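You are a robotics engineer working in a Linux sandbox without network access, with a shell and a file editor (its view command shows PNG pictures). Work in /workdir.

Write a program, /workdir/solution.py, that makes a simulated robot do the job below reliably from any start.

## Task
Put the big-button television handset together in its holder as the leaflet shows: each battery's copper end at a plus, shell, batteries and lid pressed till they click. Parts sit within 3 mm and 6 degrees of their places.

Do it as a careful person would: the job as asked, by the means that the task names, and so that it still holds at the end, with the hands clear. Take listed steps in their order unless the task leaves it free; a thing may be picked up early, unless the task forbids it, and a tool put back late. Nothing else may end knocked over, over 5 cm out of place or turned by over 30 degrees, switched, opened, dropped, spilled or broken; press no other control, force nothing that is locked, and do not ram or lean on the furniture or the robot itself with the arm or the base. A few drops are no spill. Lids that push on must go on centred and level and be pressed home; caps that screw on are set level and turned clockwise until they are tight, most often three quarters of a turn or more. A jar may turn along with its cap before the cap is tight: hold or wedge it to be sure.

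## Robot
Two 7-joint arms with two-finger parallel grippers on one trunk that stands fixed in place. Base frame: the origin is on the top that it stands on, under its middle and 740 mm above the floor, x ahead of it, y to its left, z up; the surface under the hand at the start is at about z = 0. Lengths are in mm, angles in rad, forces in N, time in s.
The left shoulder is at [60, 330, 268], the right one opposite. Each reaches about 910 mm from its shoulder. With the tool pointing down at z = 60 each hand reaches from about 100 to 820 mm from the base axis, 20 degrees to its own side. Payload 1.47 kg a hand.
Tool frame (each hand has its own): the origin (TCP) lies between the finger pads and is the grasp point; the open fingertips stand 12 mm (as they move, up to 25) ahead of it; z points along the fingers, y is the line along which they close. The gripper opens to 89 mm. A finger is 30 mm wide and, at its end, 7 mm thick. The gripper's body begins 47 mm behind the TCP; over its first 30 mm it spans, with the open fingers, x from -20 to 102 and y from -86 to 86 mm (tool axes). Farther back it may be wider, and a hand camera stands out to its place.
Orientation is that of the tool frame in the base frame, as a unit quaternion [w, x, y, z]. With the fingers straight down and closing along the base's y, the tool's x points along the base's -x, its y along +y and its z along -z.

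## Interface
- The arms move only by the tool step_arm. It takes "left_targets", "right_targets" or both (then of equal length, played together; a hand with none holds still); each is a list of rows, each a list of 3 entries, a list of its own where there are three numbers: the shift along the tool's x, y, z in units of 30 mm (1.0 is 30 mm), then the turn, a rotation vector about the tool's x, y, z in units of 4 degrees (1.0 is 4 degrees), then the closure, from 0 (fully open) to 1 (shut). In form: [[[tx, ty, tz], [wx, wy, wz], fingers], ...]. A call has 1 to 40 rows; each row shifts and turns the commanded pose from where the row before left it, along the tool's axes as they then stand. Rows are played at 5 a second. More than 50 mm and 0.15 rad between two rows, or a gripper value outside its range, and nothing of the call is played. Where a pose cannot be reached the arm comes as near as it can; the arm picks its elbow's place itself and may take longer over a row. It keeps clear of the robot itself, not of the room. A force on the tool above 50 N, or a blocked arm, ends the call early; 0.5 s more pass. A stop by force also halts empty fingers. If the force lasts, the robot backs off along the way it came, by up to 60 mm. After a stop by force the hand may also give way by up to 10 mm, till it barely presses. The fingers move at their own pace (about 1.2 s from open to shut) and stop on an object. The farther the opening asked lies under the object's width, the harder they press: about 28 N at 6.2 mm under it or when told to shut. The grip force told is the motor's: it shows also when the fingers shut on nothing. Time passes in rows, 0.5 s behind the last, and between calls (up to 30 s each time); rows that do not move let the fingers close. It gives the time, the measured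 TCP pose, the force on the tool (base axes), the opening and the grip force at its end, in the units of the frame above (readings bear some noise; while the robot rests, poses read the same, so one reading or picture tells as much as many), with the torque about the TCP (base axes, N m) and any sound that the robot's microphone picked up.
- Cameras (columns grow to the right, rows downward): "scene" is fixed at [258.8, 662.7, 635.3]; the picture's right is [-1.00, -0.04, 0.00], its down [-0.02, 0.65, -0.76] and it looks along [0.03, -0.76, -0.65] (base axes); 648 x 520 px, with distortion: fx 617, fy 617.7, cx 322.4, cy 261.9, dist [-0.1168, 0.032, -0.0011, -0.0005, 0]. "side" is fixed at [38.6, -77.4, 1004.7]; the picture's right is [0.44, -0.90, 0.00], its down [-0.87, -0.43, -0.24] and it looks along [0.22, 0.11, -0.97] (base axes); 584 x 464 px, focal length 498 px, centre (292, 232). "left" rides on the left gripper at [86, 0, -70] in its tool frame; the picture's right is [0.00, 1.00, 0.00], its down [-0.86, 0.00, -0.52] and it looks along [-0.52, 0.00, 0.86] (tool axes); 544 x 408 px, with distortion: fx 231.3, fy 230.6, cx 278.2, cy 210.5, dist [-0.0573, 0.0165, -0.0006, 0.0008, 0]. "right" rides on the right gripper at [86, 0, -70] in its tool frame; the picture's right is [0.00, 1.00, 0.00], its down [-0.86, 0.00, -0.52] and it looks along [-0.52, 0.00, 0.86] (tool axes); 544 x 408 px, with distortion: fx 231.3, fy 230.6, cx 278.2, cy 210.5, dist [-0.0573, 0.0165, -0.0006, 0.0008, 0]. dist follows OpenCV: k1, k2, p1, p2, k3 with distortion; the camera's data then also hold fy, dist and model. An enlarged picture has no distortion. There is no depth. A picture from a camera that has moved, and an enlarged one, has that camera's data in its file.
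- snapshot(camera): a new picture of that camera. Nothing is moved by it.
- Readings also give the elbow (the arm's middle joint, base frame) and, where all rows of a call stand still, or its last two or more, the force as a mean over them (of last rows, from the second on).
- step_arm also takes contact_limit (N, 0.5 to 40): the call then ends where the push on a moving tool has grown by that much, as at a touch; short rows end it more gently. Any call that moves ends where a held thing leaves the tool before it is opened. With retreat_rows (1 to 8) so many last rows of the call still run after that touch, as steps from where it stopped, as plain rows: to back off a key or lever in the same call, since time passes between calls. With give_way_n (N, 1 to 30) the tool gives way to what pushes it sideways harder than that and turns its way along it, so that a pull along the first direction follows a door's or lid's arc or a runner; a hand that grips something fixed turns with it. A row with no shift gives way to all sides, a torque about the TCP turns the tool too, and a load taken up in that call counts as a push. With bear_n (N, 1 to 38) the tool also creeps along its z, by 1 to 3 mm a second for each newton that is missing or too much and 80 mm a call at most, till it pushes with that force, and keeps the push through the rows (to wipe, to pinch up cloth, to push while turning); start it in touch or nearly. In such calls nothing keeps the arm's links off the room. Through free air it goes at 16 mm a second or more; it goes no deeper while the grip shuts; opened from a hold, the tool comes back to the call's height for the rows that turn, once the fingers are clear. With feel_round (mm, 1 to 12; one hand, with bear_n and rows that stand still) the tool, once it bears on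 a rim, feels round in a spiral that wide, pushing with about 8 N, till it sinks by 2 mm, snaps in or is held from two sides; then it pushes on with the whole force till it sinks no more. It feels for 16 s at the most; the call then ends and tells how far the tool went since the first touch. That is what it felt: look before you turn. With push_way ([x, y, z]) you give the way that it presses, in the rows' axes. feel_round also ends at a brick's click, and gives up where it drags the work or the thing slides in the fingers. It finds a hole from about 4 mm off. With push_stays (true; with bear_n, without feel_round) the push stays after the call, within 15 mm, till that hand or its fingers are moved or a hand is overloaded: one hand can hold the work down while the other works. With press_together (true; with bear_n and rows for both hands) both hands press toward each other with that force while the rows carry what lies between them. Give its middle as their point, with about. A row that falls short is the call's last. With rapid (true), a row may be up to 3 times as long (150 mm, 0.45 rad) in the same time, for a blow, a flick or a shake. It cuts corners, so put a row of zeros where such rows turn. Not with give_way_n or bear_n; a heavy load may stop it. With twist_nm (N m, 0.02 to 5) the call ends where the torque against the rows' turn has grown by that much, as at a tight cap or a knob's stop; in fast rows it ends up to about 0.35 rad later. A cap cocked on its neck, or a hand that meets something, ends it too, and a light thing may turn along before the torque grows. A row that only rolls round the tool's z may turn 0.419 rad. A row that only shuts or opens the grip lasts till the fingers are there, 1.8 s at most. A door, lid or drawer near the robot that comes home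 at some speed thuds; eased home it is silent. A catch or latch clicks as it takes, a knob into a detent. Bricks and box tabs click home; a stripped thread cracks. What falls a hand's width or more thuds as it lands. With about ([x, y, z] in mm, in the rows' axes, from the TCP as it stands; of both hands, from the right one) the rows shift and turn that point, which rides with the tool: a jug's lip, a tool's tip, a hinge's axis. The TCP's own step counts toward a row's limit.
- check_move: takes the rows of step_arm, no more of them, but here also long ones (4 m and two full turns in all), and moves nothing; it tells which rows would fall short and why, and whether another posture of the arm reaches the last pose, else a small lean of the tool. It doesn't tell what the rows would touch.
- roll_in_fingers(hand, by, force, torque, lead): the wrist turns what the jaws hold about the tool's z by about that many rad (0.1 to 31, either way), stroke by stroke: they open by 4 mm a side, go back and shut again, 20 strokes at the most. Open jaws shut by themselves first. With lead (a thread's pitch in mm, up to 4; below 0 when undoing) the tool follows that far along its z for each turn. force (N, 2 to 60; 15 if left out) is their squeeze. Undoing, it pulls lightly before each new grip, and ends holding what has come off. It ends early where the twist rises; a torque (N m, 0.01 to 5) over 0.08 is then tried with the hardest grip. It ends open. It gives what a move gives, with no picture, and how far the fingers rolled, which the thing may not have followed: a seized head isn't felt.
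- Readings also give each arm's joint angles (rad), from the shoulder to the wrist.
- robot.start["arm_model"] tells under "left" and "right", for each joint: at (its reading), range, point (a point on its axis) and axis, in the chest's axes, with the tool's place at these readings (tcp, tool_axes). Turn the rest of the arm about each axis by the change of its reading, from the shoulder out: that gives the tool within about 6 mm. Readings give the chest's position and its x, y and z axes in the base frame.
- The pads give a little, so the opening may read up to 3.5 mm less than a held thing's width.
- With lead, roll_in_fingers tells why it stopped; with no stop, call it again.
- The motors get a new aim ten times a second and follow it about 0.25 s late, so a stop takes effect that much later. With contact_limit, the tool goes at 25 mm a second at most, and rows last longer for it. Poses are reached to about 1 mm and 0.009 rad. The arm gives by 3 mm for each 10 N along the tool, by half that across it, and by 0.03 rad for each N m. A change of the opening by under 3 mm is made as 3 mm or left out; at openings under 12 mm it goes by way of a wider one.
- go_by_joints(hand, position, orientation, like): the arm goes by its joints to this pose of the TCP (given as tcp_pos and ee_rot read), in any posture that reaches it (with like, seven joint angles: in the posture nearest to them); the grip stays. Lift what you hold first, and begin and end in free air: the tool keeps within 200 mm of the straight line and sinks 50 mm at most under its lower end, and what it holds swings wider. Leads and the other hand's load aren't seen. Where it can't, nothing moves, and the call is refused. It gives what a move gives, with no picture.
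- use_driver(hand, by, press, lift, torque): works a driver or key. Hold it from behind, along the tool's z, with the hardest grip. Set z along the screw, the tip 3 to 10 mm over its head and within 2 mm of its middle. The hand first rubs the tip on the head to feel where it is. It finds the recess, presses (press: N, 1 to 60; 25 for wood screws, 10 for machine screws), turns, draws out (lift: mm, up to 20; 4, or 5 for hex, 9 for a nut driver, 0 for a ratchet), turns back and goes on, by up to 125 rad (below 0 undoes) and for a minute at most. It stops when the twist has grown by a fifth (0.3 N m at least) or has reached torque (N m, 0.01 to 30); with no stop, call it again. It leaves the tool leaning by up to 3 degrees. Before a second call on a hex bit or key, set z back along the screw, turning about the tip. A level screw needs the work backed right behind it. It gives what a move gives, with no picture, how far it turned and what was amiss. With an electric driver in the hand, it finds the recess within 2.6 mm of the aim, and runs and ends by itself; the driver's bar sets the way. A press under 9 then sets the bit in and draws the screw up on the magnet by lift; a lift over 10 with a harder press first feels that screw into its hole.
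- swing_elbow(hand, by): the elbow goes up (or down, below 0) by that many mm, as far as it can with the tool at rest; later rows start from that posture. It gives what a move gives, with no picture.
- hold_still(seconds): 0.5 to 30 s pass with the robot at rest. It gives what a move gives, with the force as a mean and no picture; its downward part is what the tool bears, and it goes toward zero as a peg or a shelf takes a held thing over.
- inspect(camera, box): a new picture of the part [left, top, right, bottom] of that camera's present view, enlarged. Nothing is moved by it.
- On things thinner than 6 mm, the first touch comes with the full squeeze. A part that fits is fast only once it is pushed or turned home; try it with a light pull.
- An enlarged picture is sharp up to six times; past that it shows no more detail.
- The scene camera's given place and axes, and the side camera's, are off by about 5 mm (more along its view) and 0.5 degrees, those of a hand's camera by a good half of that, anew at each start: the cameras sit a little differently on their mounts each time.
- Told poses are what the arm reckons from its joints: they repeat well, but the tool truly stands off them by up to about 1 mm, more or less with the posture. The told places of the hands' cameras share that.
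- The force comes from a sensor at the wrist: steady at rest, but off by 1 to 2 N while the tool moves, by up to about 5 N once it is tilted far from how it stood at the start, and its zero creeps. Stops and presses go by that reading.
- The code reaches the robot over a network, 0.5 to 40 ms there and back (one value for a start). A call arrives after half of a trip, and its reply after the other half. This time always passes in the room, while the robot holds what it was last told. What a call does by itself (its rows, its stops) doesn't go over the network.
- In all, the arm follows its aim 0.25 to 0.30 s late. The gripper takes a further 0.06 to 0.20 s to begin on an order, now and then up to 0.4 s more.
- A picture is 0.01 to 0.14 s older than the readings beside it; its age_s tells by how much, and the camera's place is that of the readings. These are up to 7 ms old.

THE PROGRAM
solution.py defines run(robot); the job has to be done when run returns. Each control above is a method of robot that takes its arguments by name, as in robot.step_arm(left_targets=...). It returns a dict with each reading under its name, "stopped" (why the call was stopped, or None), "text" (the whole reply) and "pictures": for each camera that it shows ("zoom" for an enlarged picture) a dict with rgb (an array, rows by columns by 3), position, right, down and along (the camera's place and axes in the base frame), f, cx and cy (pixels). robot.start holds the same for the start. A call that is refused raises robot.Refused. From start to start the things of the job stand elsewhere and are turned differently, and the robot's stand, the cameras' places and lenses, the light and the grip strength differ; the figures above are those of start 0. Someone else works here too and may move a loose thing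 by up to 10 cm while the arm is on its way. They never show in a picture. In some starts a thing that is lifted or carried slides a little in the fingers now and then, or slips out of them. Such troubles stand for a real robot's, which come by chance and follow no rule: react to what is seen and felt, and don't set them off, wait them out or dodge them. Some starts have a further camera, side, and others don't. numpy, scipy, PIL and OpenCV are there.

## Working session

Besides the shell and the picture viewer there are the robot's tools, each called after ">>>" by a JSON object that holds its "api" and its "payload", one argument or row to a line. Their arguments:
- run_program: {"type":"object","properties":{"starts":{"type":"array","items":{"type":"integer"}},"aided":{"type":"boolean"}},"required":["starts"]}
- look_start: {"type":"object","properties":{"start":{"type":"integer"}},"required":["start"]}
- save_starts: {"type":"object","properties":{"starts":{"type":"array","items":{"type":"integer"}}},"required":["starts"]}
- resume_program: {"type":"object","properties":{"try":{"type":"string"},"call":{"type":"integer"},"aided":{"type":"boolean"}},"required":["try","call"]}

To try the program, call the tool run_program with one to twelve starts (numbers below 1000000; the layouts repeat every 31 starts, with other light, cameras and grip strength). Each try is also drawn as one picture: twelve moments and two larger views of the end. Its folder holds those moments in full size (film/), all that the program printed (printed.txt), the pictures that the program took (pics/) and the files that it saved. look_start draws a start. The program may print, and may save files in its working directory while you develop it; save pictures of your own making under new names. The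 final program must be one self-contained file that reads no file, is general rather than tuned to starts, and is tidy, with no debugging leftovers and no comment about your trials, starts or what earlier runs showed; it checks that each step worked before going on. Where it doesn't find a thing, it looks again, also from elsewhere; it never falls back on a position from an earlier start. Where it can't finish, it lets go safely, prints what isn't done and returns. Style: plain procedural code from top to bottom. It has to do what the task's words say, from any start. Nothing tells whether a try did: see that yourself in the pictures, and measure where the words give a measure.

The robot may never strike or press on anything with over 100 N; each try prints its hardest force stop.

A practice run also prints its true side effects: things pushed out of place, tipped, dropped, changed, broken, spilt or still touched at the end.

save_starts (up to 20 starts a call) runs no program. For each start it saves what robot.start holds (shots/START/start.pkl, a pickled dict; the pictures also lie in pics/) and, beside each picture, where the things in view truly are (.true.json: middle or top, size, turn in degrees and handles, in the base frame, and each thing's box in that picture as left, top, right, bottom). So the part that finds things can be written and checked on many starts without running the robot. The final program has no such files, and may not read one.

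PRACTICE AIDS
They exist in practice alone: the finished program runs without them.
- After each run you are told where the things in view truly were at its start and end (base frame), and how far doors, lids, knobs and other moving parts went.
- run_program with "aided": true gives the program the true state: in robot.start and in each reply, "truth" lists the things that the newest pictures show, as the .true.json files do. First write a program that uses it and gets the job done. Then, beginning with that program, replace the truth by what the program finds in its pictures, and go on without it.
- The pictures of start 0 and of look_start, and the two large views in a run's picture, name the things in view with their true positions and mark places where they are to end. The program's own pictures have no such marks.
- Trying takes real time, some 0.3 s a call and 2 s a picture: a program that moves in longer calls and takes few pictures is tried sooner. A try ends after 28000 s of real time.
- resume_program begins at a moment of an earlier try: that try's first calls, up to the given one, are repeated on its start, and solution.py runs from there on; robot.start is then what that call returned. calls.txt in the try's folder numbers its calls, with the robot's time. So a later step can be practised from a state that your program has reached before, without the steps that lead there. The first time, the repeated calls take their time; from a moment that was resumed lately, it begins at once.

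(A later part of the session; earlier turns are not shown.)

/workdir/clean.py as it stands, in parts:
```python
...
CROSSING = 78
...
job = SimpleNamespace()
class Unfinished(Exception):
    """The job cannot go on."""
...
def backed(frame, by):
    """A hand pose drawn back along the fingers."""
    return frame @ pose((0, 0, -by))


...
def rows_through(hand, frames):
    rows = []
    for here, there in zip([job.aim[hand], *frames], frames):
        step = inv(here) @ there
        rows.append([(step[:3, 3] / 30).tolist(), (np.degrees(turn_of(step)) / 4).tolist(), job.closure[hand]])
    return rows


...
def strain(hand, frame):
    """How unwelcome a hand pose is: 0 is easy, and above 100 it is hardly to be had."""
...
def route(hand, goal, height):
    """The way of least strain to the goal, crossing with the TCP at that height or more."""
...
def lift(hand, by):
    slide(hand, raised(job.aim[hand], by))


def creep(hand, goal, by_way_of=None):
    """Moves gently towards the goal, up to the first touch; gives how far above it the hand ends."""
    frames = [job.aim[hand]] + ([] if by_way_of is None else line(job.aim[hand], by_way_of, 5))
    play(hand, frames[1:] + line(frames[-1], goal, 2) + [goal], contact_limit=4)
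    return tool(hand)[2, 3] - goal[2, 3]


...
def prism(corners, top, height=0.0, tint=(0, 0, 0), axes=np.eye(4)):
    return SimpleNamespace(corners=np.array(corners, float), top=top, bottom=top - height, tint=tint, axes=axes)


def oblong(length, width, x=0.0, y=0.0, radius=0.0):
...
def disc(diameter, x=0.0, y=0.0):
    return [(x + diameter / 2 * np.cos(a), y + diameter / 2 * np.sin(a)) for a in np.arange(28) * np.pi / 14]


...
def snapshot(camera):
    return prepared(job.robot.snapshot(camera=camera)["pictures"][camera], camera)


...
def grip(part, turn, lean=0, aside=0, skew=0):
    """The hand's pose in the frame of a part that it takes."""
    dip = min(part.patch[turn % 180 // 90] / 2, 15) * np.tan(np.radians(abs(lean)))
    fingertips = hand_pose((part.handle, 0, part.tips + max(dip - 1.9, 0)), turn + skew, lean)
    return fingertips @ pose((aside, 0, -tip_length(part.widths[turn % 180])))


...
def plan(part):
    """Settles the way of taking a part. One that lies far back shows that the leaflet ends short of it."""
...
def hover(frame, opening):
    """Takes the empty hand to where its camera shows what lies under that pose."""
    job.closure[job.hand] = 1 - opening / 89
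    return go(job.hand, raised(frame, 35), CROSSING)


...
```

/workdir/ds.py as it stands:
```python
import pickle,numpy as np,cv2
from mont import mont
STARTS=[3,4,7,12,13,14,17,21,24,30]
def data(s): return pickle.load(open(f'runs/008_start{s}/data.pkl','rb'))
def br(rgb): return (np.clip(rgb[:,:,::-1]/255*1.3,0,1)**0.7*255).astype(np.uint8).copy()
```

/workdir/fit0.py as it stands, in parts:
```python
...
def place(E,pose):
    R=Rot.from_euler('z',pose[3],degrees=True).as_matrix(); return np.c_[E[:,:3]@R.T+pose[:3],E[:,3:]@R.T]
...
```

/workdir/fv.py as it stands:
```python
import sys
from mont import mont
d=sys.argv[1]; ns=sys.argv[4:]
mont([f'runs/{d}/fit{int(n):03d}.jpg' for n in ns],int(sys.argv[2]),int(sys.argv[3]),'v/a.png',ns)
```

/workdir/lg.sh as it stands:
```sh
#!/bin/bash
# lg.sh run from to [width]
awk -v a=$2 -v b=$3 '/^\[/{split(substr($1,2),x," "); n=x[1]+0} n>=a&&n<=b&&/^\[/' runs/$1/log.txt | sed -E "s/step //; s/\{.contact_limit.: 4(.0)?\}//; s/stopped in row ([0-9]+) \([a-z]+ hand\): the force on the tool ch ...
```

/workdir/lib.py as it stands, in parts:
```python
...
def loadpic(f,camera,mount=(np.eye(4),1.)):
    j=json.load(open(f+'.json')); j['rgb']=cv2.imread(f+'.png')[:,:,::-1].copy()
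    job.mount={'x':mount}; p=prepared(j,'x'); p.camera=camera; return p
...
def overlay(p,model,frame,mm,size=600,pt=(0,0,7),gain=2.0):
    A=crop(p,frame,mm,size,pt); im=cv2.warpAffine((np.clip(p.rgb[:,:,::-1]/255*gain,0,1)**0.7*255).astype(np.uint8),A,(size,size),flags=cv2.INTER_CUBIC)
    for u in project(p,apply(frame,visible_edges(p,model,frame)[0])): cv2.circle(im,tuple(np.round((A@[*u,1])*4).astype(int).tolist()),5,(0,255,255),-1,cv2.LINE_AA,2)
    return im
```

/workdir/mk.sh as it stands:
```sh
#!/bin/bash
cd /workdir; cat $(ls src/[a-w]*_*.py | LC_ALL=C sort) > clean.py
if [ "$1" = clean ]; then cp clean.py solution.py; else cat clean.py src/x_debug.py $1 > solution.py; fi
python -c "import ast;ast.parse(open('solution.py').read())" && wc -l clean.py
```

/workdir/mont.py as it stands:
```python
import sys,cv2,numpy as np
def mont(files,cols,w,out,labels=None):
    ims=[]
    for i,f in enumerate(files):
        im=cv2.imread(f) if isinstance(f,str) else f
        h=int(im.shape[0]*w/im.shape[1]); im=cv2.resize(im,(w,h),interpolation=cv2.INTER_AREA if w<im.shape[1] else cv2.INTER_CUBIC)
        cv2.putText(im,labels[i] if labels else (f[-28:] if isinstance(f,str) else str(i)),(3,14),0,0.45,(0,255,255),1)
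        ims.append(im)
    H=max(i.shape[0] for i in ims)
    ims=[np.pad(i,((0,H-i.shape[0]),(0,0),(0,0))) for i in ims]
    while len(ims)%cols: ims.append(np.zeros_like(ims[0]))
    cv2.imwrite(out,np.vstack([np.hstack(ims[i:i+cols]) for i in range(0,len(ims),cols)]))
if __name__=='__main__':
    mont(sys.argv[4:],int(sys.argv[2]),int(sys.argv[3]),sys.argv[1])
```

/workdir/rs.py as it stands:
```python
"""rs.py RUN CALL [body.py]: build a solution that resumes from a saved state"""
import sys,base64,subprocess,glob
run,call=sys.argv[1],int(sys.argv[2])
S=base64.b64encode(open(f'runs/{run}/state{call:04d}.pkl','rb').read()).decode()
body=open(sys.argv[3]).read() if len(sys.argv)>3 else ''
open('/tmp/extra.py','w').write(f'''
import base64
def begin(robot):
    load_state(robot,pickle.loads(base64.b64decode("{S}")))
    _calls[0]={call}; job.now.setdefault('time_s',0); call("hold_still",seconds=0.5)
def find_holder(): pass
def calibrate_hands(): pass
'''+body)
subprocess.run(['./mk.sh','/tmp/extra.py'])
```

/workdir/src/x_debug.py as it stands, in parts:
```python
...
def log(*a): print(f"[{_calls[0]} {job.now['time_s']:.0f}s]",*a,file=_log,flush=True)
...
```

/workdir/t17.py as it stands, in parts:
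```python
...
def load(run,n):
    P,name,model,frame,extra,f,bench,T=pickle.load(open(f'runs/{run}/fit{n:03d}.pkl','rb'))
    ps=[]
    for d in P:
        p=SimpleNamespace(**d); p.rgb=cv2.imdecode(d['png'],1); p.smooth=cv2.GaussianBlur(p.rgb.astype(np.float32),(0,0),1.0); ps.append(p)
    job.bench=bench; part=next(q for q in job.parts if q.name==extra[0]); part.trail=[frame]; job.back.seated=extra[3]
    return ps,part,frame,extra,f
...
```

```bash
cd /workdir && rm -f v/a.png && python fv.py 021_start14 4 330 33 38 39 40 41 54 56 62; grep -n "ROCKER" runs/021_start14/log.txt | head -8 | cut -c1-120; ./lg.sh 021_start14 148 148 300
```

```text
32:[40 46s] fit#11 identify ROCKER 0.83 (-75.94,-232.12,-0.00 y-168.04 t0.0,0.0) d (1.14,-3.24,-0.00 y-1.87 t0.0,0.0)
49:[56 52s] fit#26 identify ROCKER 0.73 (-188.78,72.29,-0.00 y-162.23 t0.0,-0.0) d (2.96,-4.00,-0.00 y-0.07 t0.0,-0.0)
67:[72 73s] fit#33 locate ROCKER 0.26 (-69.18,-231.02,0.00 y-162.75 t0.0,-0.0) d (-6.84,0.33,0.00 y5.30 t-0.0,0.0)
71:[76 77s] fit#34 identify* ROCKER 0.20 (-164.10,-265.52,17.27 y-154.90 t6.2,49.3) d (-2.02,-0.70,17.27 y-34.71 t6.2,49
74:[80 84s] fit#35 identify* ROCKER 0.00 (96.78,-190.84,-0.00 y-171.05 t0.0,0.0) d (-4.71,-5.07,0.00 y40.00 t0.0,0.0)
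75:[81 84s] fit#36 identify* ROCKER 0.17 (-47.17,-243.79,33.27 y-1.93 t-3.3,-58.4) d (10.19,2.52,33.27 y-162.72 t-3.3,-5
76:[82 84s] fit#37 identify* ROCKER 0.51 (45.93,-286.44,-3.93 y106.77 t4.8,65.4) d (-10.04,5.76,-3.93 y14.35 t4.8,65.4)
79:[86 101s] fit#38 identify* ROCKER 0.84 (-76.15,-231.98,0.00 y-167.99 t0.0,0.0) d (0.31,-0.69,0.00 y2.43 t0.0,0.0)
[148 283s] r go/look_down 12 (-92.12,-264.31,113.70 y120.16 t15.0,-0.0) F [-0.3 -0.3 -0.4] o 88.7 J1.5,-0.2,0.0 
[148 283s] GO FAILED right (-119.52,-296.94,79.69 y165.87 t15.0,0.0) at (-92.12,-264.31,113.70 y120.16 t15.0,-0.0) [ 1.46 -0.16 0.05 2.56 0.28 0.91 -2.35]
```

View /workdir/v/a.png

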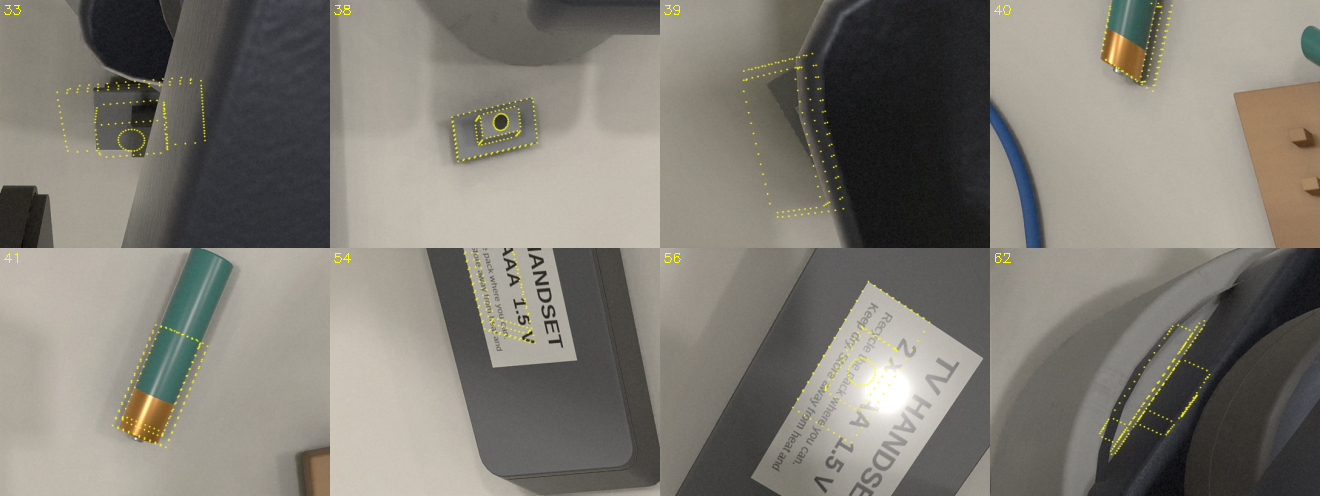

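View /workdir/shots/14/pics/000_scene.png

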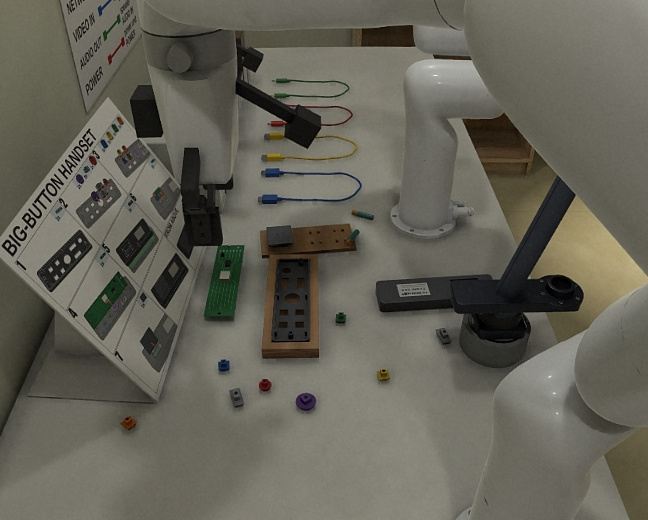

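```bash
cd /workdir && cat > t20.py <<'EOF'
from lib import *
ims=[]
M=[prism(disc(84),45,45),prism(oblong(140,44,-25),85,12)]
for f,mm in (('shots/14/pics/000_scene',300),('shots/3/pics/000_scene',300),('runs/020_start15/pics/195_left',300),('shots/0/pics/000_side',300)):
    p=loadpic(f,'x'); ims.append(overlay(p,M,np.eye(4),mm,420,(0,0,60),1.6))
import glob
print([f[-14:] for f in sorted(glob.glob('runs/021_start14/pics/*right.png'))][:8])
for f in sorted(glob.glob('runs/021_start14/pics/*right.png'))[3:7]:
    p=loadpic(f[:-4],'x'); ims.append(overlay(p,M,np.eye(4),300,420,(0,0,60),1.6))
cv2.imwrite('v/a.png',np.vstack([np.hstack(ims[:4]),np.hstack(ims[4:8])]))
EOF
rm -f v/a.png; python t20.py
```

```text
['/000_right.png', '/046_right.png', '/062_right.png', '/086_right.png', '/091_right.png', '/099_right.png', '/107_right.png', '/122_right.png']
```

View /workdir/v/a.png

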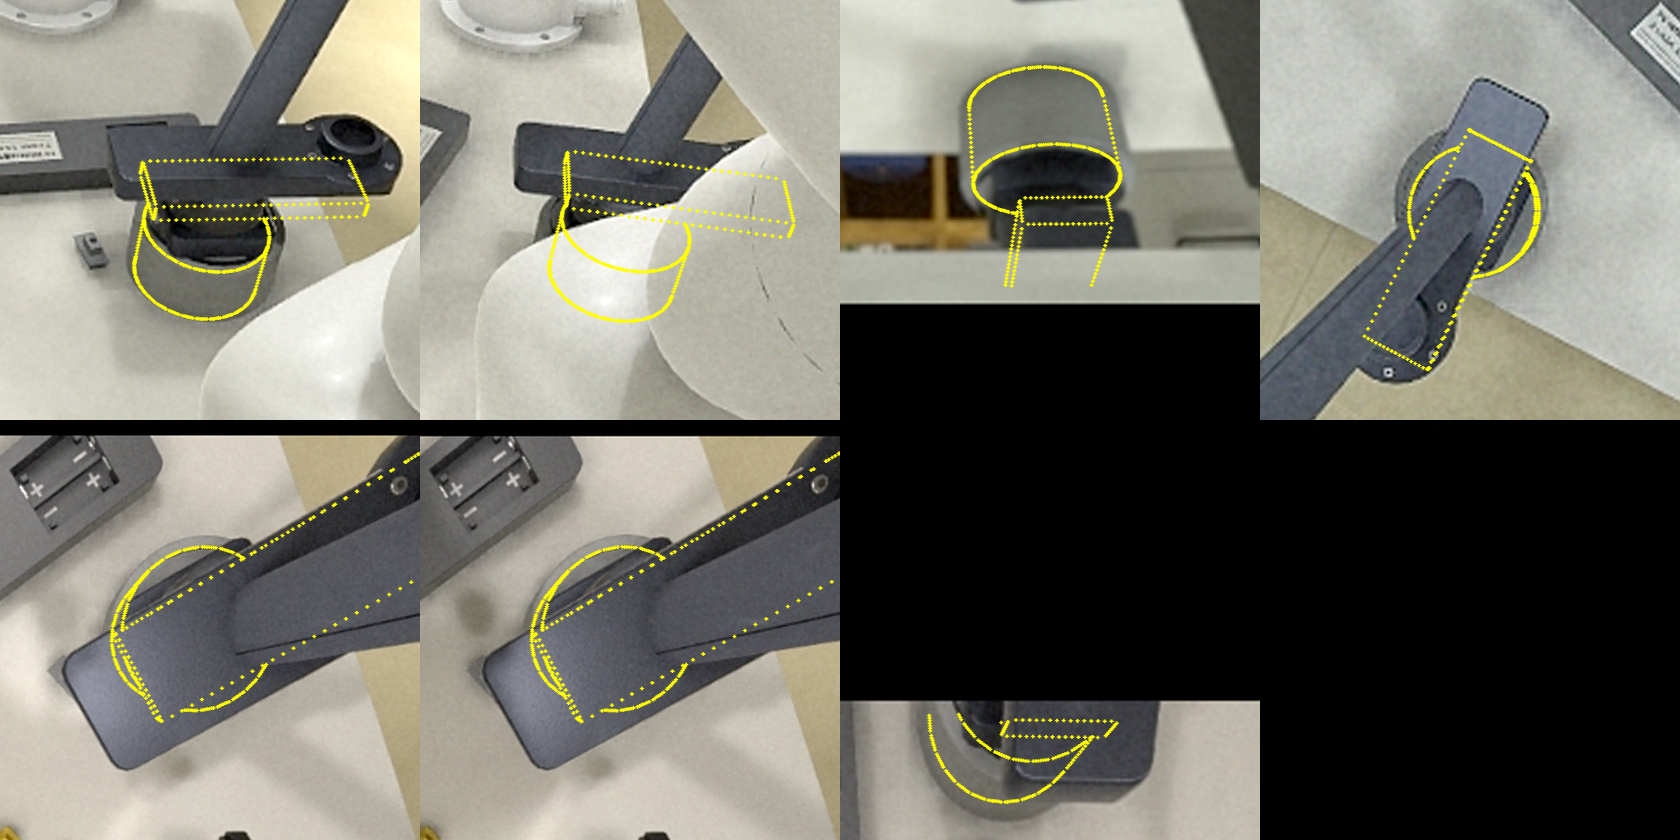

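```bash
cd /workdir && grep -n -A7 "plan .* rocker .*(-7[0-9]\.[0-9]*,-23" runs/018_start14/log.txt runs/017_start14/log.txt | cut -c1-190 | sed 's/runs.//; s/log.txt//' | head -24; python - <<'EOF'
import json,glob,numpy as np
for s in range(31):
    T={}
    for f in glob.glob(f'/workdir/shots/{s}/pics/*.true.json'):
        j=json.load(open(f)); j=j if isinstance(j,list) else j.get('things',j)
        for t in j:
            m=t.get('middle')
            if m and np.hypot(*m[:2])<150: T[(t['name'],tuple(np.round(m[:2]).tolist()))]=1
    if T: print(s,list(T))
j=json.load(open('/workdir/shots/0/pics/000_scene.true.json')); j=j if isinstance(j,list) else j.get('things',j)
print([t for t in j if 'round' in t['name']][:1])
EOF
```

```text
018_start14/:338:[333 676s] ==== plan second rocker left 270 (0, 0, 0)  (-76.38,-232.51,-0.03 y-168.66 t-0.0,0.0)
018_start14/-339-[334 679s] step l go 8 (0.48,-51.78,285.57 y93.59 t-14.6,8.0) F [-1.  -0.6 -0.1] o 33.7 J0.4,-0.0,0.8   
018_start14/-340-[334 679s] GO FAILED left (-76.38,-232.51,69.77 y101.34 t0.0,-0.0) at (0.48,-51.78,285.57 y93.59 t-14.6,8.0) [ 0.44 -0.01  0.83  1.89 -0.28  1.34 -1.74]
018_start14/:341:[334 679s] ==== plan second rocker left 0 (-35, -11, 25)  (-76.38,-232.51,-0.03 y-168.66 t-0.0,0.0)
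018_start14/-342-[335 681s] step l go 20 (0.48,-51.78,285.57 y93.59 t-14.6,8.0) F [-0.9 -0.5  0. ] o 27.5 J0.4,-0.0,0.8   
018_start14/-343-[335 681s] GO FAILED left (-71.96,-229.25,80.11 y-143.66 t-35.0,0.0) at (0.48,-51.78,285.57 y93.59 t-14.6,8.0) [ 0.44 -0.01  0.83  1.89 -0.28  1.34 -1.74]
018_start14/:344:[335 681s] ==== plan second rocker left 90 (-22, 11, 0)  (-76.38,-232.51,-0.03 y-168.66 t-0.0,0.0)
018_start14/-345-[336 684s] step l go 27 (0.48,-51.78,285.57 y93.59 t-14.6,8.0) F [-0.9 -0.5  0. ] o 33.7 J0.4,-0.0,0.8   
018_start14/-346-[336 684s] GO FAILED left (-80.25,-213.22,64.94 y-78.66 t-22.0,0.0) at (0.48,-51.78,285.57 y93.59 t-14.6,8.0) [ 0.44 -0.01  0.83  1.89 -0.28  1.34 -1.74]
018_start14/:347:[336 684s] ==== plan second rocker left 0 (-22, 11, 25)  (-76.38,-232.51,-0.03 y-168.66 t-0.0,0.0)
018_start14/-348-[337 686s] step l go 19 (0.48,-51.78,285.57 y93.59 t-14.6,8.0) F [-1.  -0.6 -0.1] o 27.5 J0.4,-0.0,0.8   
018_start14/-349-[337 686s] GO FAILED left (-60.54,-220.85,67.97 y-143.66 t-22.0,0.0) at (0.48,-51.78,285.57 y93.59 t-14.6,8.0) [ 0.44 -0.01  0.83  1.89 -0.28  1.34 -1.74]
018_start14/:350:[337 686s] ==== plan second rocker left 90 (-22, 11, -25)  (-76.38,-232.51,-0.03 y-168.66 t-0.0,0.0)
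018_start14/-351-[338 688s] step l go 24 (0.48,-51.78,285.57 y93.59 t-14.6,8.0) F [-0.9 -0.6 -0.1] o 33.7 J0.4,-0.0,0.8   
018_start14/-352-[338 688s] GO FAILED left (-71.74,-213.39,64.94 y-103.66 t-22.0,0.0) at (0.48,-51.78,285.57 y93.59 t-14.6,8.0) [ 0.44 -0.01  0.83  1.89 -0.28  1.34 -1.74]
018_start14/:353:[338 688s] ==== plan second rocker left 0 (-22, 11, 0)  (-76.38,-232.51,-0.03 y-168.66 t-0.0,0.0)
018_start14/-354-[339 691s] step l go 16 (0.48,-51.78,285.57 y93.59 t-14.6,8.0) F [-0.9 -0.6 -0.2] o 27.5 J0.4,-0.0,0.8   
018_start14/-355-[339 691s] GO FAILED left (-57.09,-228.64,67.97 y-168.66 t-22.0,0.0) at (0.48,-51.78,285.57 y93.59 t-14.6,8.0) [ 0.44 -0.01  0.83  1.89 -0.28  1.34 -1.74]
018_start14/:356:[339 691s] ==== plan second rocker left 90 (-22, 0, -25)  (-76.38,-232.51,-0.03 y-168.66 t-0.0,0.0)
018_start14/-357-[340 693s] step l go 24 (0.48,-51.78,285.57 y93.59 t-14.6,8.0) F [-0.9 -0.6 -0.1] o 33.7 J0.4,-0.0,0.8   
018_start14/-358-[340 693s] GO FAILED left (-74.15,-223.30,69.06 y-103.66 t-22.0,0.0) at (0.48,-51.78,285.57 y93.59 t-14.6,8.0) [ 0.44 -0.01  0.83  1.89 -0.28  1.34 -1.74]
018_start14/:359:[340 693s] ==== plan second rocker left 0 (-35, 0, 0)  (-76.38,-232.51,-0.03 y-168.66 t-0.0,0.0)
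018_start14/-360-[341 696s] step l go 23 (0.48,-51.78,285.57 y93.59 t-14.6,8.0) F [-0.9 -0.5 -0.1] o 27.5 J0.4,-0.0,0.8   
018_start14/-361-[341 696s] GO FAILED left (-62.16,-229.65,73.80 y-168.66 t-35.0,0.0) at (0.48,-51.78,285.57 y93.59 t-14.6,8.0) [ 0.44 -0.01  0.83  1.89 -0.28  1.34 -1.74]
[{'name': 'round button', 'centre': [478.0, 65.0, 8.0], 'size': [18.0, 18.0, 15.0], 'yaw': 172.0, 'tilt': 0, 'foot_top_z': [0.0, 15.0], 'box': [177, 314, 189, 327]}]
```

```bash
cd /workdir && ./lg.sh 018_start14 326 334 170; sed -n 334p runs/018_start14/calls.txt | cut -c1-300; python - <<'EOF'
import json,glob,numpy as np
for s in range(31):
    T={}
    for f in glob.glob(f'/workdir/shots/{s}/pics/*.true.json'):
        j=json.load(open(f)); j=j if isinstance(j,list) else j.get('things',j)
        for t in j:
            m=t.get('centre')
            if m and np.hypot(*m[:2])<170: T[(t['name'].replace(' button','')[-10:],*map(int,m[:2]))]=1
    if T: print(s,list(T))
EOF
```

```text
[326 658s] swin l straighten/go/hover 0 (-605.53,73.66,299.67 y150.26 t-0.2,0.0) F [-0.5 -0.7 0.5] o 88.7 J0.0,-0.4,-0.5 {'hand': 'left', 'by': 300} 
[327 664s] l go 30 (0.58,-51.98,285.57 y93.59 t-14.6,8.0) F [-0.9 -0.8 -0.1] o 27.5 J0.4,-0.0,0.8 
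[327 664s] GO FAILED left (14.30,-217.98,89.52 y93.40 t-14.7,7.8) at (0.58,-51.98,285.57 y93.59 t-14.6,8.0) [ 0.44 -0.01 0.83 1.89 -0.28 1.34 -1.74]
[327 664s] ==== plan first rocker left 90 (0, 0, 0) TRAIL (9.22,-209.37,21.19 y93.40 t14.7,7.8)
[328 665s] l go 15 (0.48,-51.78,285.57 y93.59 t-14.6,8.0) F [-0.9 -0.7 -0.1] o 33.7 J0.4,-0.0,0.8 
[328 665s] GO FAILED left (14.30,-217.98,89.52 y-178.65 t-7.8,-14.7) at (0.48,-51.78,285.57 y93.59 t-14.6,8.0) [ 0.44 -0.01 0.83 1.89 -0.28 1.34 -1.74]
[328 665s] ==== plan first rocker left 180 (0, 0, 0) TRAIL (9.22,-209.37,21.19 y93.40 t14.7,7.8)
[329 667s] l go 28 (0.48,-51.78,285.57 y93.59 t-14.6,8.0) F [-0.9 -0.8 -0.1] o 27.5 J0.4,-0.0,0.8 
[329 667s] GO FAILED left (14.30,-217.98,89.52 y-86.60 t14.7,-7.8) at (0.48,-51.78,285.57 y93.59 t-14.6,8.0) [ 0.44 -0.01 0.83 1.89 -0.28 1.34 -1.74]
[329 667s] ==== plan first rocker left 90 (0, -11, 0) TRAIL (9.22,-209.37,21.19 y93.40 t14.7,7.8)
[330 669s] l go 15 (0.48,-51.78,285.57 y93.59 t-14.6,8.0) F [-1. -0.7 -0.1] o 33.7 J0.4,-0.0,0.8 
[330 669s] GO FAILED left (3.42,-218.63,91.01 y-178.65 t-7.8,-14.7) at (0.48,-51.78,285.57 y93.59 t-14.6,8.0) [ 0.44 -0.01 0.83 1.89 -0.28 1.34 -1.74]
[330 669s] ==== plan first rocker left 0 (0, -11, 0) TRAIL (9.22,-209.37,21.19 y93.40 t14.7,7.8)
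[331 672s] l go 7 (0.48,-51.78,285.57 y93.59 t-14.6,8.0) F [-1. -0.6 0. ] o 27.5 J0.4,-0.0,0.8 
[331 672s] GO FAILED left (14.05,-207.34,92.30 y93.40 t-14.7,7.8) at (0.48,-51.78,285.57 y93.59 t-14.6,8.0) [ 0.44 -0.01 0.83 1.89 -0.28 1.34 -1.74]
[331 672s] ==== plan first rocker left 90 (0, 0, 25) TRAIL (9.22,-209.37,21.19 y93.40 t14.7,7.8)
[332 674s] l go 19 (0.48,-51.78,285.57 y93.59 t-14.6,8.0) F [-1. -0.6 0. ] o 33.7 J0.4,-0.0,0.8 
[332 674s] GO FAILED left (14.30,-217.98,89.52 y-152.75 t-0.9,-16.7) at (0.48,-51.78,285.57 y93.59 t-14.6,8.0) [ 0.44 -0.01 0.83 1.89 -0.28 1.34 -1.74]
[332 674s] ==== plan first rocker left 0 (0, 11, 0) TRAIL (9.22,-209.37,21.19 y93.40 t14.7,7.8)
[333 676s] l go 7 (0.48,-51.78,285.57 y93.59 t-14.6,8.0) F [-0.9 -0.6 -0.2] o 27.5 J0.4,-0.0,0.8 
[333 676s] GO FAILED left (14.55,-228.62,86.73 y93.40 t-14.7,7.8) at (0.48,-51.78,285.57 y93.59 t-14.6,8.0) [ 0.44 -0.01 0.83 1.89 -0.28 1.34 -1.74]
[333 676s] ==== plan second rocker left 270 (0, 0, 0) (-76.38,-232.51,-0.03 y-168.66 t-0.0,0.0)
[334 679s] l go 8 (0.48,-51.78,285.57 y93.59 t-14.6,8.0) F [-1. -0.6 -0.1] o 33.7 J0.4,-0.0,0.8 
[334 679s] GO FAILED left (-76.38,-232.51,69.77 y101.34 t0.0,-0.0) at (0.48,-51.78,285.57 y93.59 t-14.6,8.0) [ 0.44 -0.01 0.83 1.89 -0.28 1.34 -1.74]
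[334 679s] ==== plan second rocker left 0 (-35, -11, 25) (-76.38,-232.51,-0.03 y-168.66 t-0.0,0.0)
334 678.9 s step_arm
3 [('back shell', 152, -64)]
5 [('back shell', 158, 20)]
7 [('back shell', 150, -63)]
8 [('back shell', 139, 91)]
11 [('back shell', 160, 40)]
14 [('rocker', 73, -13), ('back shell', 69, -108)]
18 [('square', 155, -41)]
20 [('back shell', 136, 49)]
24 [('rocker', 111, 97)]
26 [('square', 108, 128), ('back shell', 125, -56)]
28 [('square', 130, 109), ('back shell', 159, -18)]
30 [('square', 124, -71)]
```

```bash
cd /workdir && ./lg.sh 018_start14 320 325 190; grep -h "GO FAILED" runs/01[67]*/log.txt runs/02*/log.txt | cut -c1-170 | head -20; ./lg.sh 021_start6 316 321 170
```

```text
[320 634s] fit#193 locate* ROCKER 0.46 (9.59,-205.88,26.12 y93.92 t34.2,7.0) d (-1.27,-1.03,11.87 y13.49 t53.9,14.4)
[320 634s] ==== plan first rocker right 0 (0, 0, 0) TRAIL (9.59,-205.88,26.12 y93.92 t34.2,7.0)
[321 641s] r go 12 (14.40,-225.57,89.47 y93.88 t-34.1,7.1) F [0.6 0.5 0. ] o 27.5 J2.2,-0.6,-0.3 
[322 641s] fit#194 locate* ROCKER 0.50 (9.22,-209.37,21.19 y93.40 t14.7,7.8) d (-5.66,0.01,-2.13 y-0.90 t-19.7,0.4)
[323 646s] r go 40 (147.90,-208.26,222.97 y11.39 t-34.3,7.0) F [0.5 0.5 0.2] o 27.5 J1.9,-0.9,-0.2 
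[324 655s] r go 40 (68.21,-276.57,240.37 y170.37 t-4.0,0.7) F [-0.7 0.1 0.2] o 27.5 J2.7,-1.5,-0.5 
[325 656s] r go 5 (68.51,-276.37,240.47 y-161.60 t0.1,-0.1) F [ 0. 0.3 -0.2] o 27.5 J2.7,-1.4,-0.5 
[325 656s] GO FAILED right (597.39,-149.25,299.97 y-14.99 t-0.0,0.0) at (68.51,-276.37,240.47 y-161.60 t0.1,-0.1) [ 2.72 -1.43 -0.53 2.75 -0.54 1.78 -2.51]
[325 656s] ==== plan first rocker left 0 (0, 0, 0) TRAIL (9.22,-209.37,21.19 y93.40 t14.7,7.8)
[237 269s] GO FAILED left (57.39,113.68,75.47 y89.73 t0.0,-0.0) at (34.60,69.88,83.69 y89.82 t0.1,-0.1) [ 3.06 -1.33 -1.6   1.78 -1.34  1.5  -1.46] [348.0, 300.1, 336.8] 
[243 276s] GO FAILED left (57.39,113.68,75.47 y179.73 t0.0,0.0) at (34.40,69.58,83.29 y-179.95 t-0.1,0.1) [ 3.06 -1.35 -1.58  1.77 -1.36  1.52  0.12] [349.0, 300.0, 330.7
[249 282s] GO FAILED left (57.39,113.68,75.47 y179.73 t0.0,0.0) at (34.70,71.08,81.99 y179.65 t0.4,0.1) [ 3.06 -1.35 -1.58  1.78 -1.36  1.51  0.11] [350.0, 302.0, 330.1] 
[255 288s] GO FAILED left (57.39,113.68,75.47 y89.73 t0.0,-0.0) at (33.90,69.78,83.69 y89.94 t0.3,-0.2) [ 3.06 -1.38 -1.56  1.78 -1.38  1.54 -1.45] [351.0, 302.1, 323.0] 
[261 299s] GO FAILED left (57.39,113.68,75.47 y-0.27 t-0.0,-0.0) at (1.36,10.05,90.29 y-4.16 t-0.2,0.3) [ 3.06 -0.66 -1.93  2.09 -0.78  0.95  3.06] [257.2, 297.0, 489.0] 
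[319 386s] GO FAILED left (253.33,-130.07,62.52 y-116.66 t-0.0,0.0) at (233.48,-121.44,77.89 y-120.55 t-0.0,-0.1) [ 1.27  0.84  0.17  1.25 -0.15  1.06  0.92] [125.9, 86.1
[322 393s] GO FAILED left (253.33,-130.07,60.73 y153.34 t0.0,0.0) at (158.05,-91.61,81.89 y133.38 t-0.0,0.1) [ 0.93  0.65  0.47  1.64 -0.35  0.94 -0.86] [168.9, 144.0, 47
[326 407s] GO FAILED left (253.33,-130.07,62.52 y63.34 t0.0,-0.0) at (173.56,-97.19,83.19 y142.00 t-0.1,0.1) [ 1.14  0.64  0.23  1.58 -0.17  0.94 -0.81] [138.9, 128.0, 47
[329 413s] GO FAILED left (253.33,-130.07,60.73 y-26.66 t-0.0,-0.0) at (232.88,-122.04,77.29 y-30.77 t0.4,-0.2) [ 1.51  0.85 -0.2   1.24  0.17  1.08  2.33] [85.1, 76.8, 4
[332 420s] GO FAILED left (253.33,-130.07,62.52 y-116.66 t-0.0,0.0) at (233.08,-121.74,79.29 y-120.69 t0.0,0.1) [ 1.37  0.83  0.03  1.26 -0.02  1.05  0.86] [110.0, 83.0, 
[335 428s] GO FAILED left (253.33,-130.07,60.73 y153.34 t0.0,0.0) at (156.65,-90.81,82.49 y133.02 t-0.2,0.2) [ 1.24  0.59  0.08  1.66 -0.06  0.9  -1.04] [122.0, 134.1, 48
[338 441s] GO FAILED left (253.33,-130.07,62.52 y63.34 t0.0,-0.0) at (173.46,-97.59,83.29 y142.01 t0.4,-0.2) [ 1.29  0.62  0.05  1.6  -0.04  0.92 -0.89] [118.2, 124.1, 47
[341 447s] GO FAILED left (253.33,-130.07,60.73 y-26.66 t-0.0,-0.0) at (232.88,-121.84,78.59 y-30.87 t0.3,-0.1) [ 1.62  0.87 -0.36  1.24  0.3   1.09  2.26] [66.9, 73.8, 4
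[344 456s] GO FAILED left (253.33,-130.07,62.52 y-116.66 t-0.0,0.0) at (233.28,-121.44,78.19 y-120.80 t-0.1,-0.3) [ 1.6   0.87 -0.34  1.23  0.29  1.09  0.7 ] [68.9, 74.1,
[347 463s] GO FAILED left (253.33,-130.07,60.73 y153.34 t0.0,0.0) at (156.75,-91.61,82.09 y133.38 t-0.0,0.1) [ 1.58  0.61 -0.33  1.66  0.24  0.92 -1.22] [74.2, 121.2, 478
[348 464s] GO FAILED left (-605.00,74.71,299.99 y150.05 t-0.0,0.0) at (156.35,-90.81,97.69 y133.23 t-0.0,-0.0) [ 1.58  0.59 -0.33  1.65  0.22  0.94 -1.22] [74.8, 126.1, 4
[72 75s] GO FAILED right (39.22,12.50,56.27 y0.09 t-0.0,-0.0) at (-6.42,-22.96,78.59 y2.24 t0.3,-0.2) [ 0.9   0.04 -0.08  2.48  0.01  0.62 -0.79] [103.0, -282.9, 558.9] t
[114 133s] GO FAILED right (647.47,-199.35,299.99 y-15.03 t-0.0,0.0) at (646.88,-203.71,300.19 y-15.31 t-0.0,-0.2) [ 1.   -1.8  -0.54  2.02 -1.27  2.59 -1.39] [-76.9, -59
[56 58s] GO FAILED right (73.00,11.22,56.50 y-90.00 t-0.0,0.0) at (73.46,11.64,55.61 y-89.71 t-0.1,-0.2) [0.59 0.03 0.02 2.59 0.   0.52 0.6 ] [109.0, -294.9, 560.0] time_
[107 104s] GO FAILED right (342.27,129.04,67.53 y85.13 t-35.0,-0.0) at (318.27,117.53,86.11 y85.36 t-32.2,0.0) [-0.11 -0.12 -0.33  2.99 -0.54 -0.3  -2.95]
[316 436s] r set_opening/press_home/p 1 (-49.60,0.50,99.92 y0.06 t-0.2,0.0) F [-0.2 0.1 0. ] o 0.0 J0.3,0.1,0.5 
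[317 437s] r go/press_home 2 (-48.90,-0.40,82.52 y0.06 t-0.2,0.0) F [-0.1 0. 0. ] o 0.0 J0.3,0.2,0.5 
[318 439s] r creep/press_home/put_in 8 (-49.20,-0.20,72.52 y0.06 t-0.2,0.0) F [0.2 0. 0.9] o 0.0 J0.3,0.2,0.5 TOUCH 7
[319 441s] r bear/press_home/put_in 8 (-49.00,-0.00,71.02 y-0.34 t-0.1,0.1) F [-2.2 -2.8 11.5] o 0.0 J0.4,0.2,0.5 {'bear_n': 12} {'heard': 'snap'}
[320 443s] r slide/lift/press_home 4 (-48.30,-0.30,96.32 y-0.50 t-0.2,0.0) F [ 0. -0.2 0.2] o 0.0 J0.3,0.1,0.5 
[321 451s] r go/park 37 (649.79,-194.14,295.32 y-14.49 t0.6,-0.2) F [0.3 0.2 0.1] o 0.0 J0.0,-0.8,-1.0 
[321 451s] GO FAILED right (647.29,-197.28,300.02 y-14.86 t-0.0,0.0) at (649.79,-194.14,295.32 y-14.49 t0.6,-0.2) [ 0. -0.76 -0.95 2.15 -0.59 1.52 -2.06]
```

```bash
cd /workdir && cat > /tmp/body.py <<'EOF'
def fit_buttons(b):
    part=b[1]; plan(part); g=part.place@part.grip
    print(hover(g,34)); print(creep('right',g,backed(g,14))); print(job.now['stopped'],job.now['right_force']); print(job.now['text'][:300])
    snapshot('scene'); lift('right',40)
    raise Unfinished('test')
def withdraw(): pass
EOF
python rs.py 021_start14 70 /tmp/body.py
```

```text
1212 clean.py
```

>>> {"api": "resume_program", "payload": {
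  "try": "021_start14",
  "call": 70
}}

```text
start 14: the program ran to its end; ended at 76 s after 5 calls; force stops 0; side effects: none; picture: runs/022_start14/film.png
truly, at the start (base frame, mm): round button middle [339.0, 78.0, 8.0], turned -100.0 degrees; rocker button middle [73.0, -13.0, 8.0], turned 102.0 degrees; rocker button middle [378.0, 99.0, 8.0], turned 108.0 degrees; big round button middle [282.0, 107.0, 8.0], turned -55.0 degrees; square button middle [519.0, 143.0, 8.0], turned 141.0 degrees; square button middle [228.0, -56.0, 8.0], turned 175.0 degrees; square button middle [172.0, 63.0, 8.0], turned -81.0 degrees; square button middle [402.0, 40.0, 8.0], turned -172.0 degrees; circuit board middle [419.0, -149.0, 17.0], turned -90.0 degrees; handset back shell middle [69.0, -108.0, 10.0], turned 4.0 degrees; copper-ended battery middle [201.0, -258.0, 13.0], turned 61.0 degrees; copper-ended battery middle [176.0, -343.0, 5.0], turned -27.0 degrees; battery lid middle [332.0, -259.0, 18.0], turned -83.0 degrees; router middle [524.0, -388.0, 80.0], turned -90.0 degrees; handset leaflet middle [570.0, -110.0, 133.0], turned -94.0 degrees; video plug middle [358.0, -403.0, 6.0], turned -90.0 degrees
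truly, at the end (base frame, mm): round button middle [316.0, -163.0, 19.0], turned -90.0 degrees; rocker button middle [73.0, -13.0, 8.0], turned 102.0 degrees; rocker button middle [378.0, 99.0, 8.0], turned 108.0 degrees; big round button middle [282.0, 107.0, 8.0], turned -55.0 degrees; square button middle [519.0, 143.0, 8.0], turned 141.0 degrees; square button middle [228.0, -56.0, 8.0], turned 175.0 degrees; square button middle [172.0, 63.0, 8.0], turned -81.0 degrees; square button middle [402.0, 40.0, 8.0], turned -172.0 degrees; circuit board middle [419.0, -149.0, 17.0], turned -90.0 degrees; handset back shell middle [69.0, -108.0, 10.0], turned 4.0 degrees; copper-ended battery middle [201.0, -258.0, 13.0], turned 61.0 degrees; copper-ended battery middle [176.0, -343.0, 5.0], turned -27.0 degrees; battery lid middle [332.0, -259.0, 18.0], turned -83.0 degrees; handset front shell middle [305.0, -90.0, 24.0], turned -90.0 degrees; battery rest middle [282.0, -265.0, 9.0], turned -83.0 degrees; ribbed rest middle [419.0, -149.0, 6.0], turned -90.0 degrees
True
34.40050828887977
None [0.1, 0.1, -0.1]
time_s: 74.7
left_tcp_pos: [381.0, 515.2, 299.5]
left_ee_rot: [0.0, -0.499, 0.867, -0.001]
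left_force: [0.0, -0.1, -0.2]
left_torque: [0.0, 0.02, -0.01]
left_opening: 88.7
left_grip_force: 0.0
left_joint angles: [0.984, -1.0, -0.969, 2.131, -0.773, 1.686, -1.892]
left_elbow: [-31.1, 545.9, 451.2]
ri
Stopped: test. Not fitted: first rocker, second rocker, big button, orange button, green button, yellow button, blue button, circuit board, back shell, first battery, second battery, battery lid
```

```bash
cd /workdir && cat > /tmp/body.py <<'EOF'
def fit_buttons(b):
    part=b[1]; hand='right'; job.closure[hand]=1-22/89
    for turn in (0,90,180,270):
      for lean in (0,22,-22,35,-35,50,-50):
       for aside in (0,11,-11):
        g=part.place@grip(part,turn,lean,aside,0)
        fr=route(hand,backed(g,45),CROSSING); fr=fr[2::3]+[fr[-1],g]
        r=job.robot.check_move(right_targets=rows_through(hand,fr))
        print(turn,lean,aside,round(strain(hand,g)),len(fr),{k:v for k,v in r.items() if k!='text'},repr(r['text']),file=_log,flush=True)
    raise Unfinished('test')
def withdraw(): pass
EOF
python rs.py 021_start14 70 /tmp/body.py
```

```text
1212 clean.py
```

>>> {"api": "resume_program", "payload": {
  "try": "021_start14",
  "call": 70
}}

```text
start 14: the program ran to its end; ended at 71 s after 85 calls; force stops 0; side effects: none; picture: runs/023_start14/film.png
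truly, at the start (base frame, mm): round button middle [339.0, 78.0, 8.0], turned -100.0 degrees; rocker button middle [73.0, -13.0, 8.0], turned 102.0 degrees; rocker button middle [378.0, 99.0, 8.0], turned 108.0 degrees; big round button middle [282.0, 107.0, 8.0], turned -55.0 degrees; square button middle [519.0, 143.0, 8.0], turned 141.0 degrees; square button middle [228.0, -56.0, 8.0], turned 175.0 degrees; square button middle [172.0, 63.0, 8.0], turned -81.0 degrees; square button middle [402.0, 40.0, 8.0], turned -172.0 degrees; circuit board middle [419.0, -149.0, 17.0], turned -90.0 degrees; handset back shell middle [69.0, -108.0, 10.0], turned 4.0 degrees; copper-ended battery middle [201.0, -258.0, 13.0], turned 61.0 degrees; copper-ended battery middle [176.0, -343.0, 5.0], turned -27.0 degrees; battery lid middle [332.0, -259.0, 18.0], turned -83.0 degrees; router middle [524.0, -388.0, 80.0], turned -90.0 degrees; handset leaflet middle [570.0, -110.0, 133.0], turned -94.0 degrees; video plug middle [358.0, -403.0, 6.0], turned -90.0 degrees
truly, at the end (base frame, mm): round button middle [316.0, -163.0, 19.0], turned -90.0 degrees; rocker button middle [73.0, -13.0, 8.0], turned 102.0 degrees; rocker button middle [378.0, 99.0, 8.0], turned 108.0 degrees; big round button middle [282.0, 107.0, 8.0], turned -55.0 degrees; square button middle [519.0, 143.0, 8.0], turned 141.0 degrees; square button middle [228.0, -56.0, 8.0], turned 175.0 degrees; square button middle [172.0, 63.0, 8.0], turned -81.0 degrees; square button middle [402.0, 40.0, 8.0], turned -172.0 degrees; circuit board middle [419.0, -149.0, 17.0], turned -90.0 degrees; handset back shell middle [69.0, -108.0, 10.0], turned 4.0 degrees; copper-ended battery middle [201.0, -258.0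, 13.0], turned 61.0 degrees; copper-ended battery middle [176.0, -343.0, 5.0], turned -27.0 degrees; battery lid middle [332.0, -259.0, 18.0], turned -83.0 degrees; handset front shell middle [305.0, -90.0, 24.0], turned -90.0 degrees; ribbed rest middle [419.0, -149.0, 6.0], turned -90.0 degrees; battery rest middle [282.0, -265.0, 9.0], turned -83.0 degrees
Stopped: test. Not fitted: first rocker, second rocker, big button, orange button, green button, yellow button, blue button, circuit board, back shell, first battery, second battery, battery lid
```

```bash
cd /workdir && sed -n '2,3p' runs/023_start14/log.txt | cut -c1-900; wc -l runs/023_start14/log.txt; tail -2 runs/023_start14/calls.txt
```

```text
0 0 0 225 6 {'stopped': None, 'right hand would fall short': "row 6 (row 6: the arm would meet the robot's body; short by 41.0 mm and 0.0 rad; no clear posture reaches the last pose from here)", 'pictures': {}} "right hand would fall short: row 6 (row 6: the arm would meet the robot's body; short by 41.0 mm and 0.0 rad; no clear posture reaches the last pose from here)"
0 0 11 183 6 {'stopped': None, 'right hand would fall short': "row 6 (row 6: the arm would meet the robot's body; short by 39.0 mm and 0.0 rad; no clear posture reaches the last pose from here)", 'pictures': {}} "right hand would fall short: row 6 (row 6: the arm would meet the robot's body; short by 39.0 mm and 0.0 rad; no clear posture reaches the last pose from here)"
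85 runs/023_start14/log.txt
154 71.0 s check_move
155 71.1 s check_move
```

```bash
cd /workdir && python - <<'EOF'
import re
for l in list(open('runs/023_start14/log.txt'))[1:]:
    a=l.split()[:5]; t=l[l.index("'pictures': {}}")+16:].strip()
    m=re.findall(r'short by ([\d.]+)',t)
    if 'short' not in t or 'no clear' not in t: print(*a,t[:230])
EOF
grep -c "no clear" runs/023_start14/log.txt
```

```text
0 -22 11 123 8 'every row is in reach'
0 -35 11 261 10 "right hand would fall short: row 7, 8, 9 (row 7: the arm would meet the robot's body; short by 0.0 mm and 0.192 rad; another posture of the arm reaches the last pose)"
90 0 0 204 9 'every row is in reach'
90 0 11 173 9 'every row is in reach'
90 -22 0 52 10 'every row is in reach'
90 -22 11 11 10 'every row is in reach'
90 -35 0 59 11 'every row is in reach'
90 -35 11 84 11 'every row is in reach'
90 -50 0 185 12 'every row is in reach'
90 -50 11 219 12 'every row is in reach'
90 -50 -11 152 12 'every row is in reach'
180 22 -11 110 7 'every row is in reach'
180 35 -11 247 7 'right hand would fall short: row 5, 6 (row 5: joint 4 at its end (1 is at the shoulder); short by 30.0 mm and 0.192 rad; another posture of the arm reaches the last pose)'
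270 22 0 213 4 'every row is in reach'
270 22 -11 204 4 'every row is in reach'
270 35 0 143 4 'every row is in reach'
270 35 -11 108 4 'every row is in reach'
270 50 0 7 5 'every row is in reach'
270 50 11 35 5 'every row is in reach'
270 50 -11 18 5 'every row is in reach'
64
```

```bash
cd /workdir && grep -h " LID " runs/021_start22/log.txt runs/021_start2/log.txt | cut -c1-110; grep -o "row [0-9, ]* (" runs/023_start14/log.txt | awk '{print length($0), $0}' | sort -n | tail -2; N=$(grep "locate LID" runs/021_start22/log.txt | sed -E 's/.*fit#([0-9]+).*/\1/'); M=$(grep "shows_seated LID" runs/021_start22/log.txt | sed -E 's/.*fit#([0-9]+).*/\1/'); K=$(grep "locate LID" runs/021_start2/log.txt | sed -E 's/.*fit#([0-9]+).*/\1/'); rm -f v/a.png; python - <<EOF
from mont import mont
mont(['runs/021_start22/fit%03d.jpg'%$N,'runs/021_start22/fit%03d.jpg'%$M,'runs/021_start2/fit%03d.jpg'%$K],3,544,'v/a.png',['a','b','c'])
EOF
```

```text
[30 23s] fit#18 identify LID 0.83 (184.56,-43.29,17.76 y174.83 t-0.0,0.0) d (-3.17,0.08,0.03 y-0.53 t-0.0,0.0)
[226 286s] fit#80 locate LID 0.91 (183.05,-43.18,17.78 y-5.26 t-0.0,0.0) d (-1.51,-0.02,0.03 y-0.08 t-0.0,0.0)
[230 294s] fit#81 sits_well LID 0.77 (-49.09,1.05,53.89 y-0.14 t-0.0,0.1) d (-0.10,0.21,0.00 y-0.02 t0.0,-0.0)
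[235 299s] fit#82 shows_seated LID 0.58 (-49.93,0.56,43.44 y-0.50 t-0.0,-0.1) d (-1.12,0.31,0.18 y-0.70 t-0.0,
[54 46s] fit#29 identify LID 0.69 (187.59,71.98,17.80 y-11.37 t-0.0,0.0) d (-2.76,-1.28,-0.00 y178.57 t-0.0,0.
[242 300s] fit#87 locate LID 0.82 (187.90,72.26,17.85 y-10.21 t-0.0,-0.0) d (0.25,0.34,0.04 y1.16 t-0.0,-0.0)
[246 309s] fit#88 sits_well LID 0.69 (-50.58,-0.15,55.18 y0.13 t-0.0,-0.0) d (-0.29,-0.25,0.03 y-0.00 t0.1,-0.
[251 315s] fit#89 shows_seated LID 0.75 (-49.16,0.12,43.25 y0.07 t0.0,0.0) d (1.00,-0.15,0.12 y0.06 t0.0,0.0)
45 row 3, 4, 5, 6, 7, 8, 9, 10, 11, 12, 13, 14 (
45 row 3, 4, 5, 6, 7, 8, 9, 10, 11, 12, 13, 14 (
```

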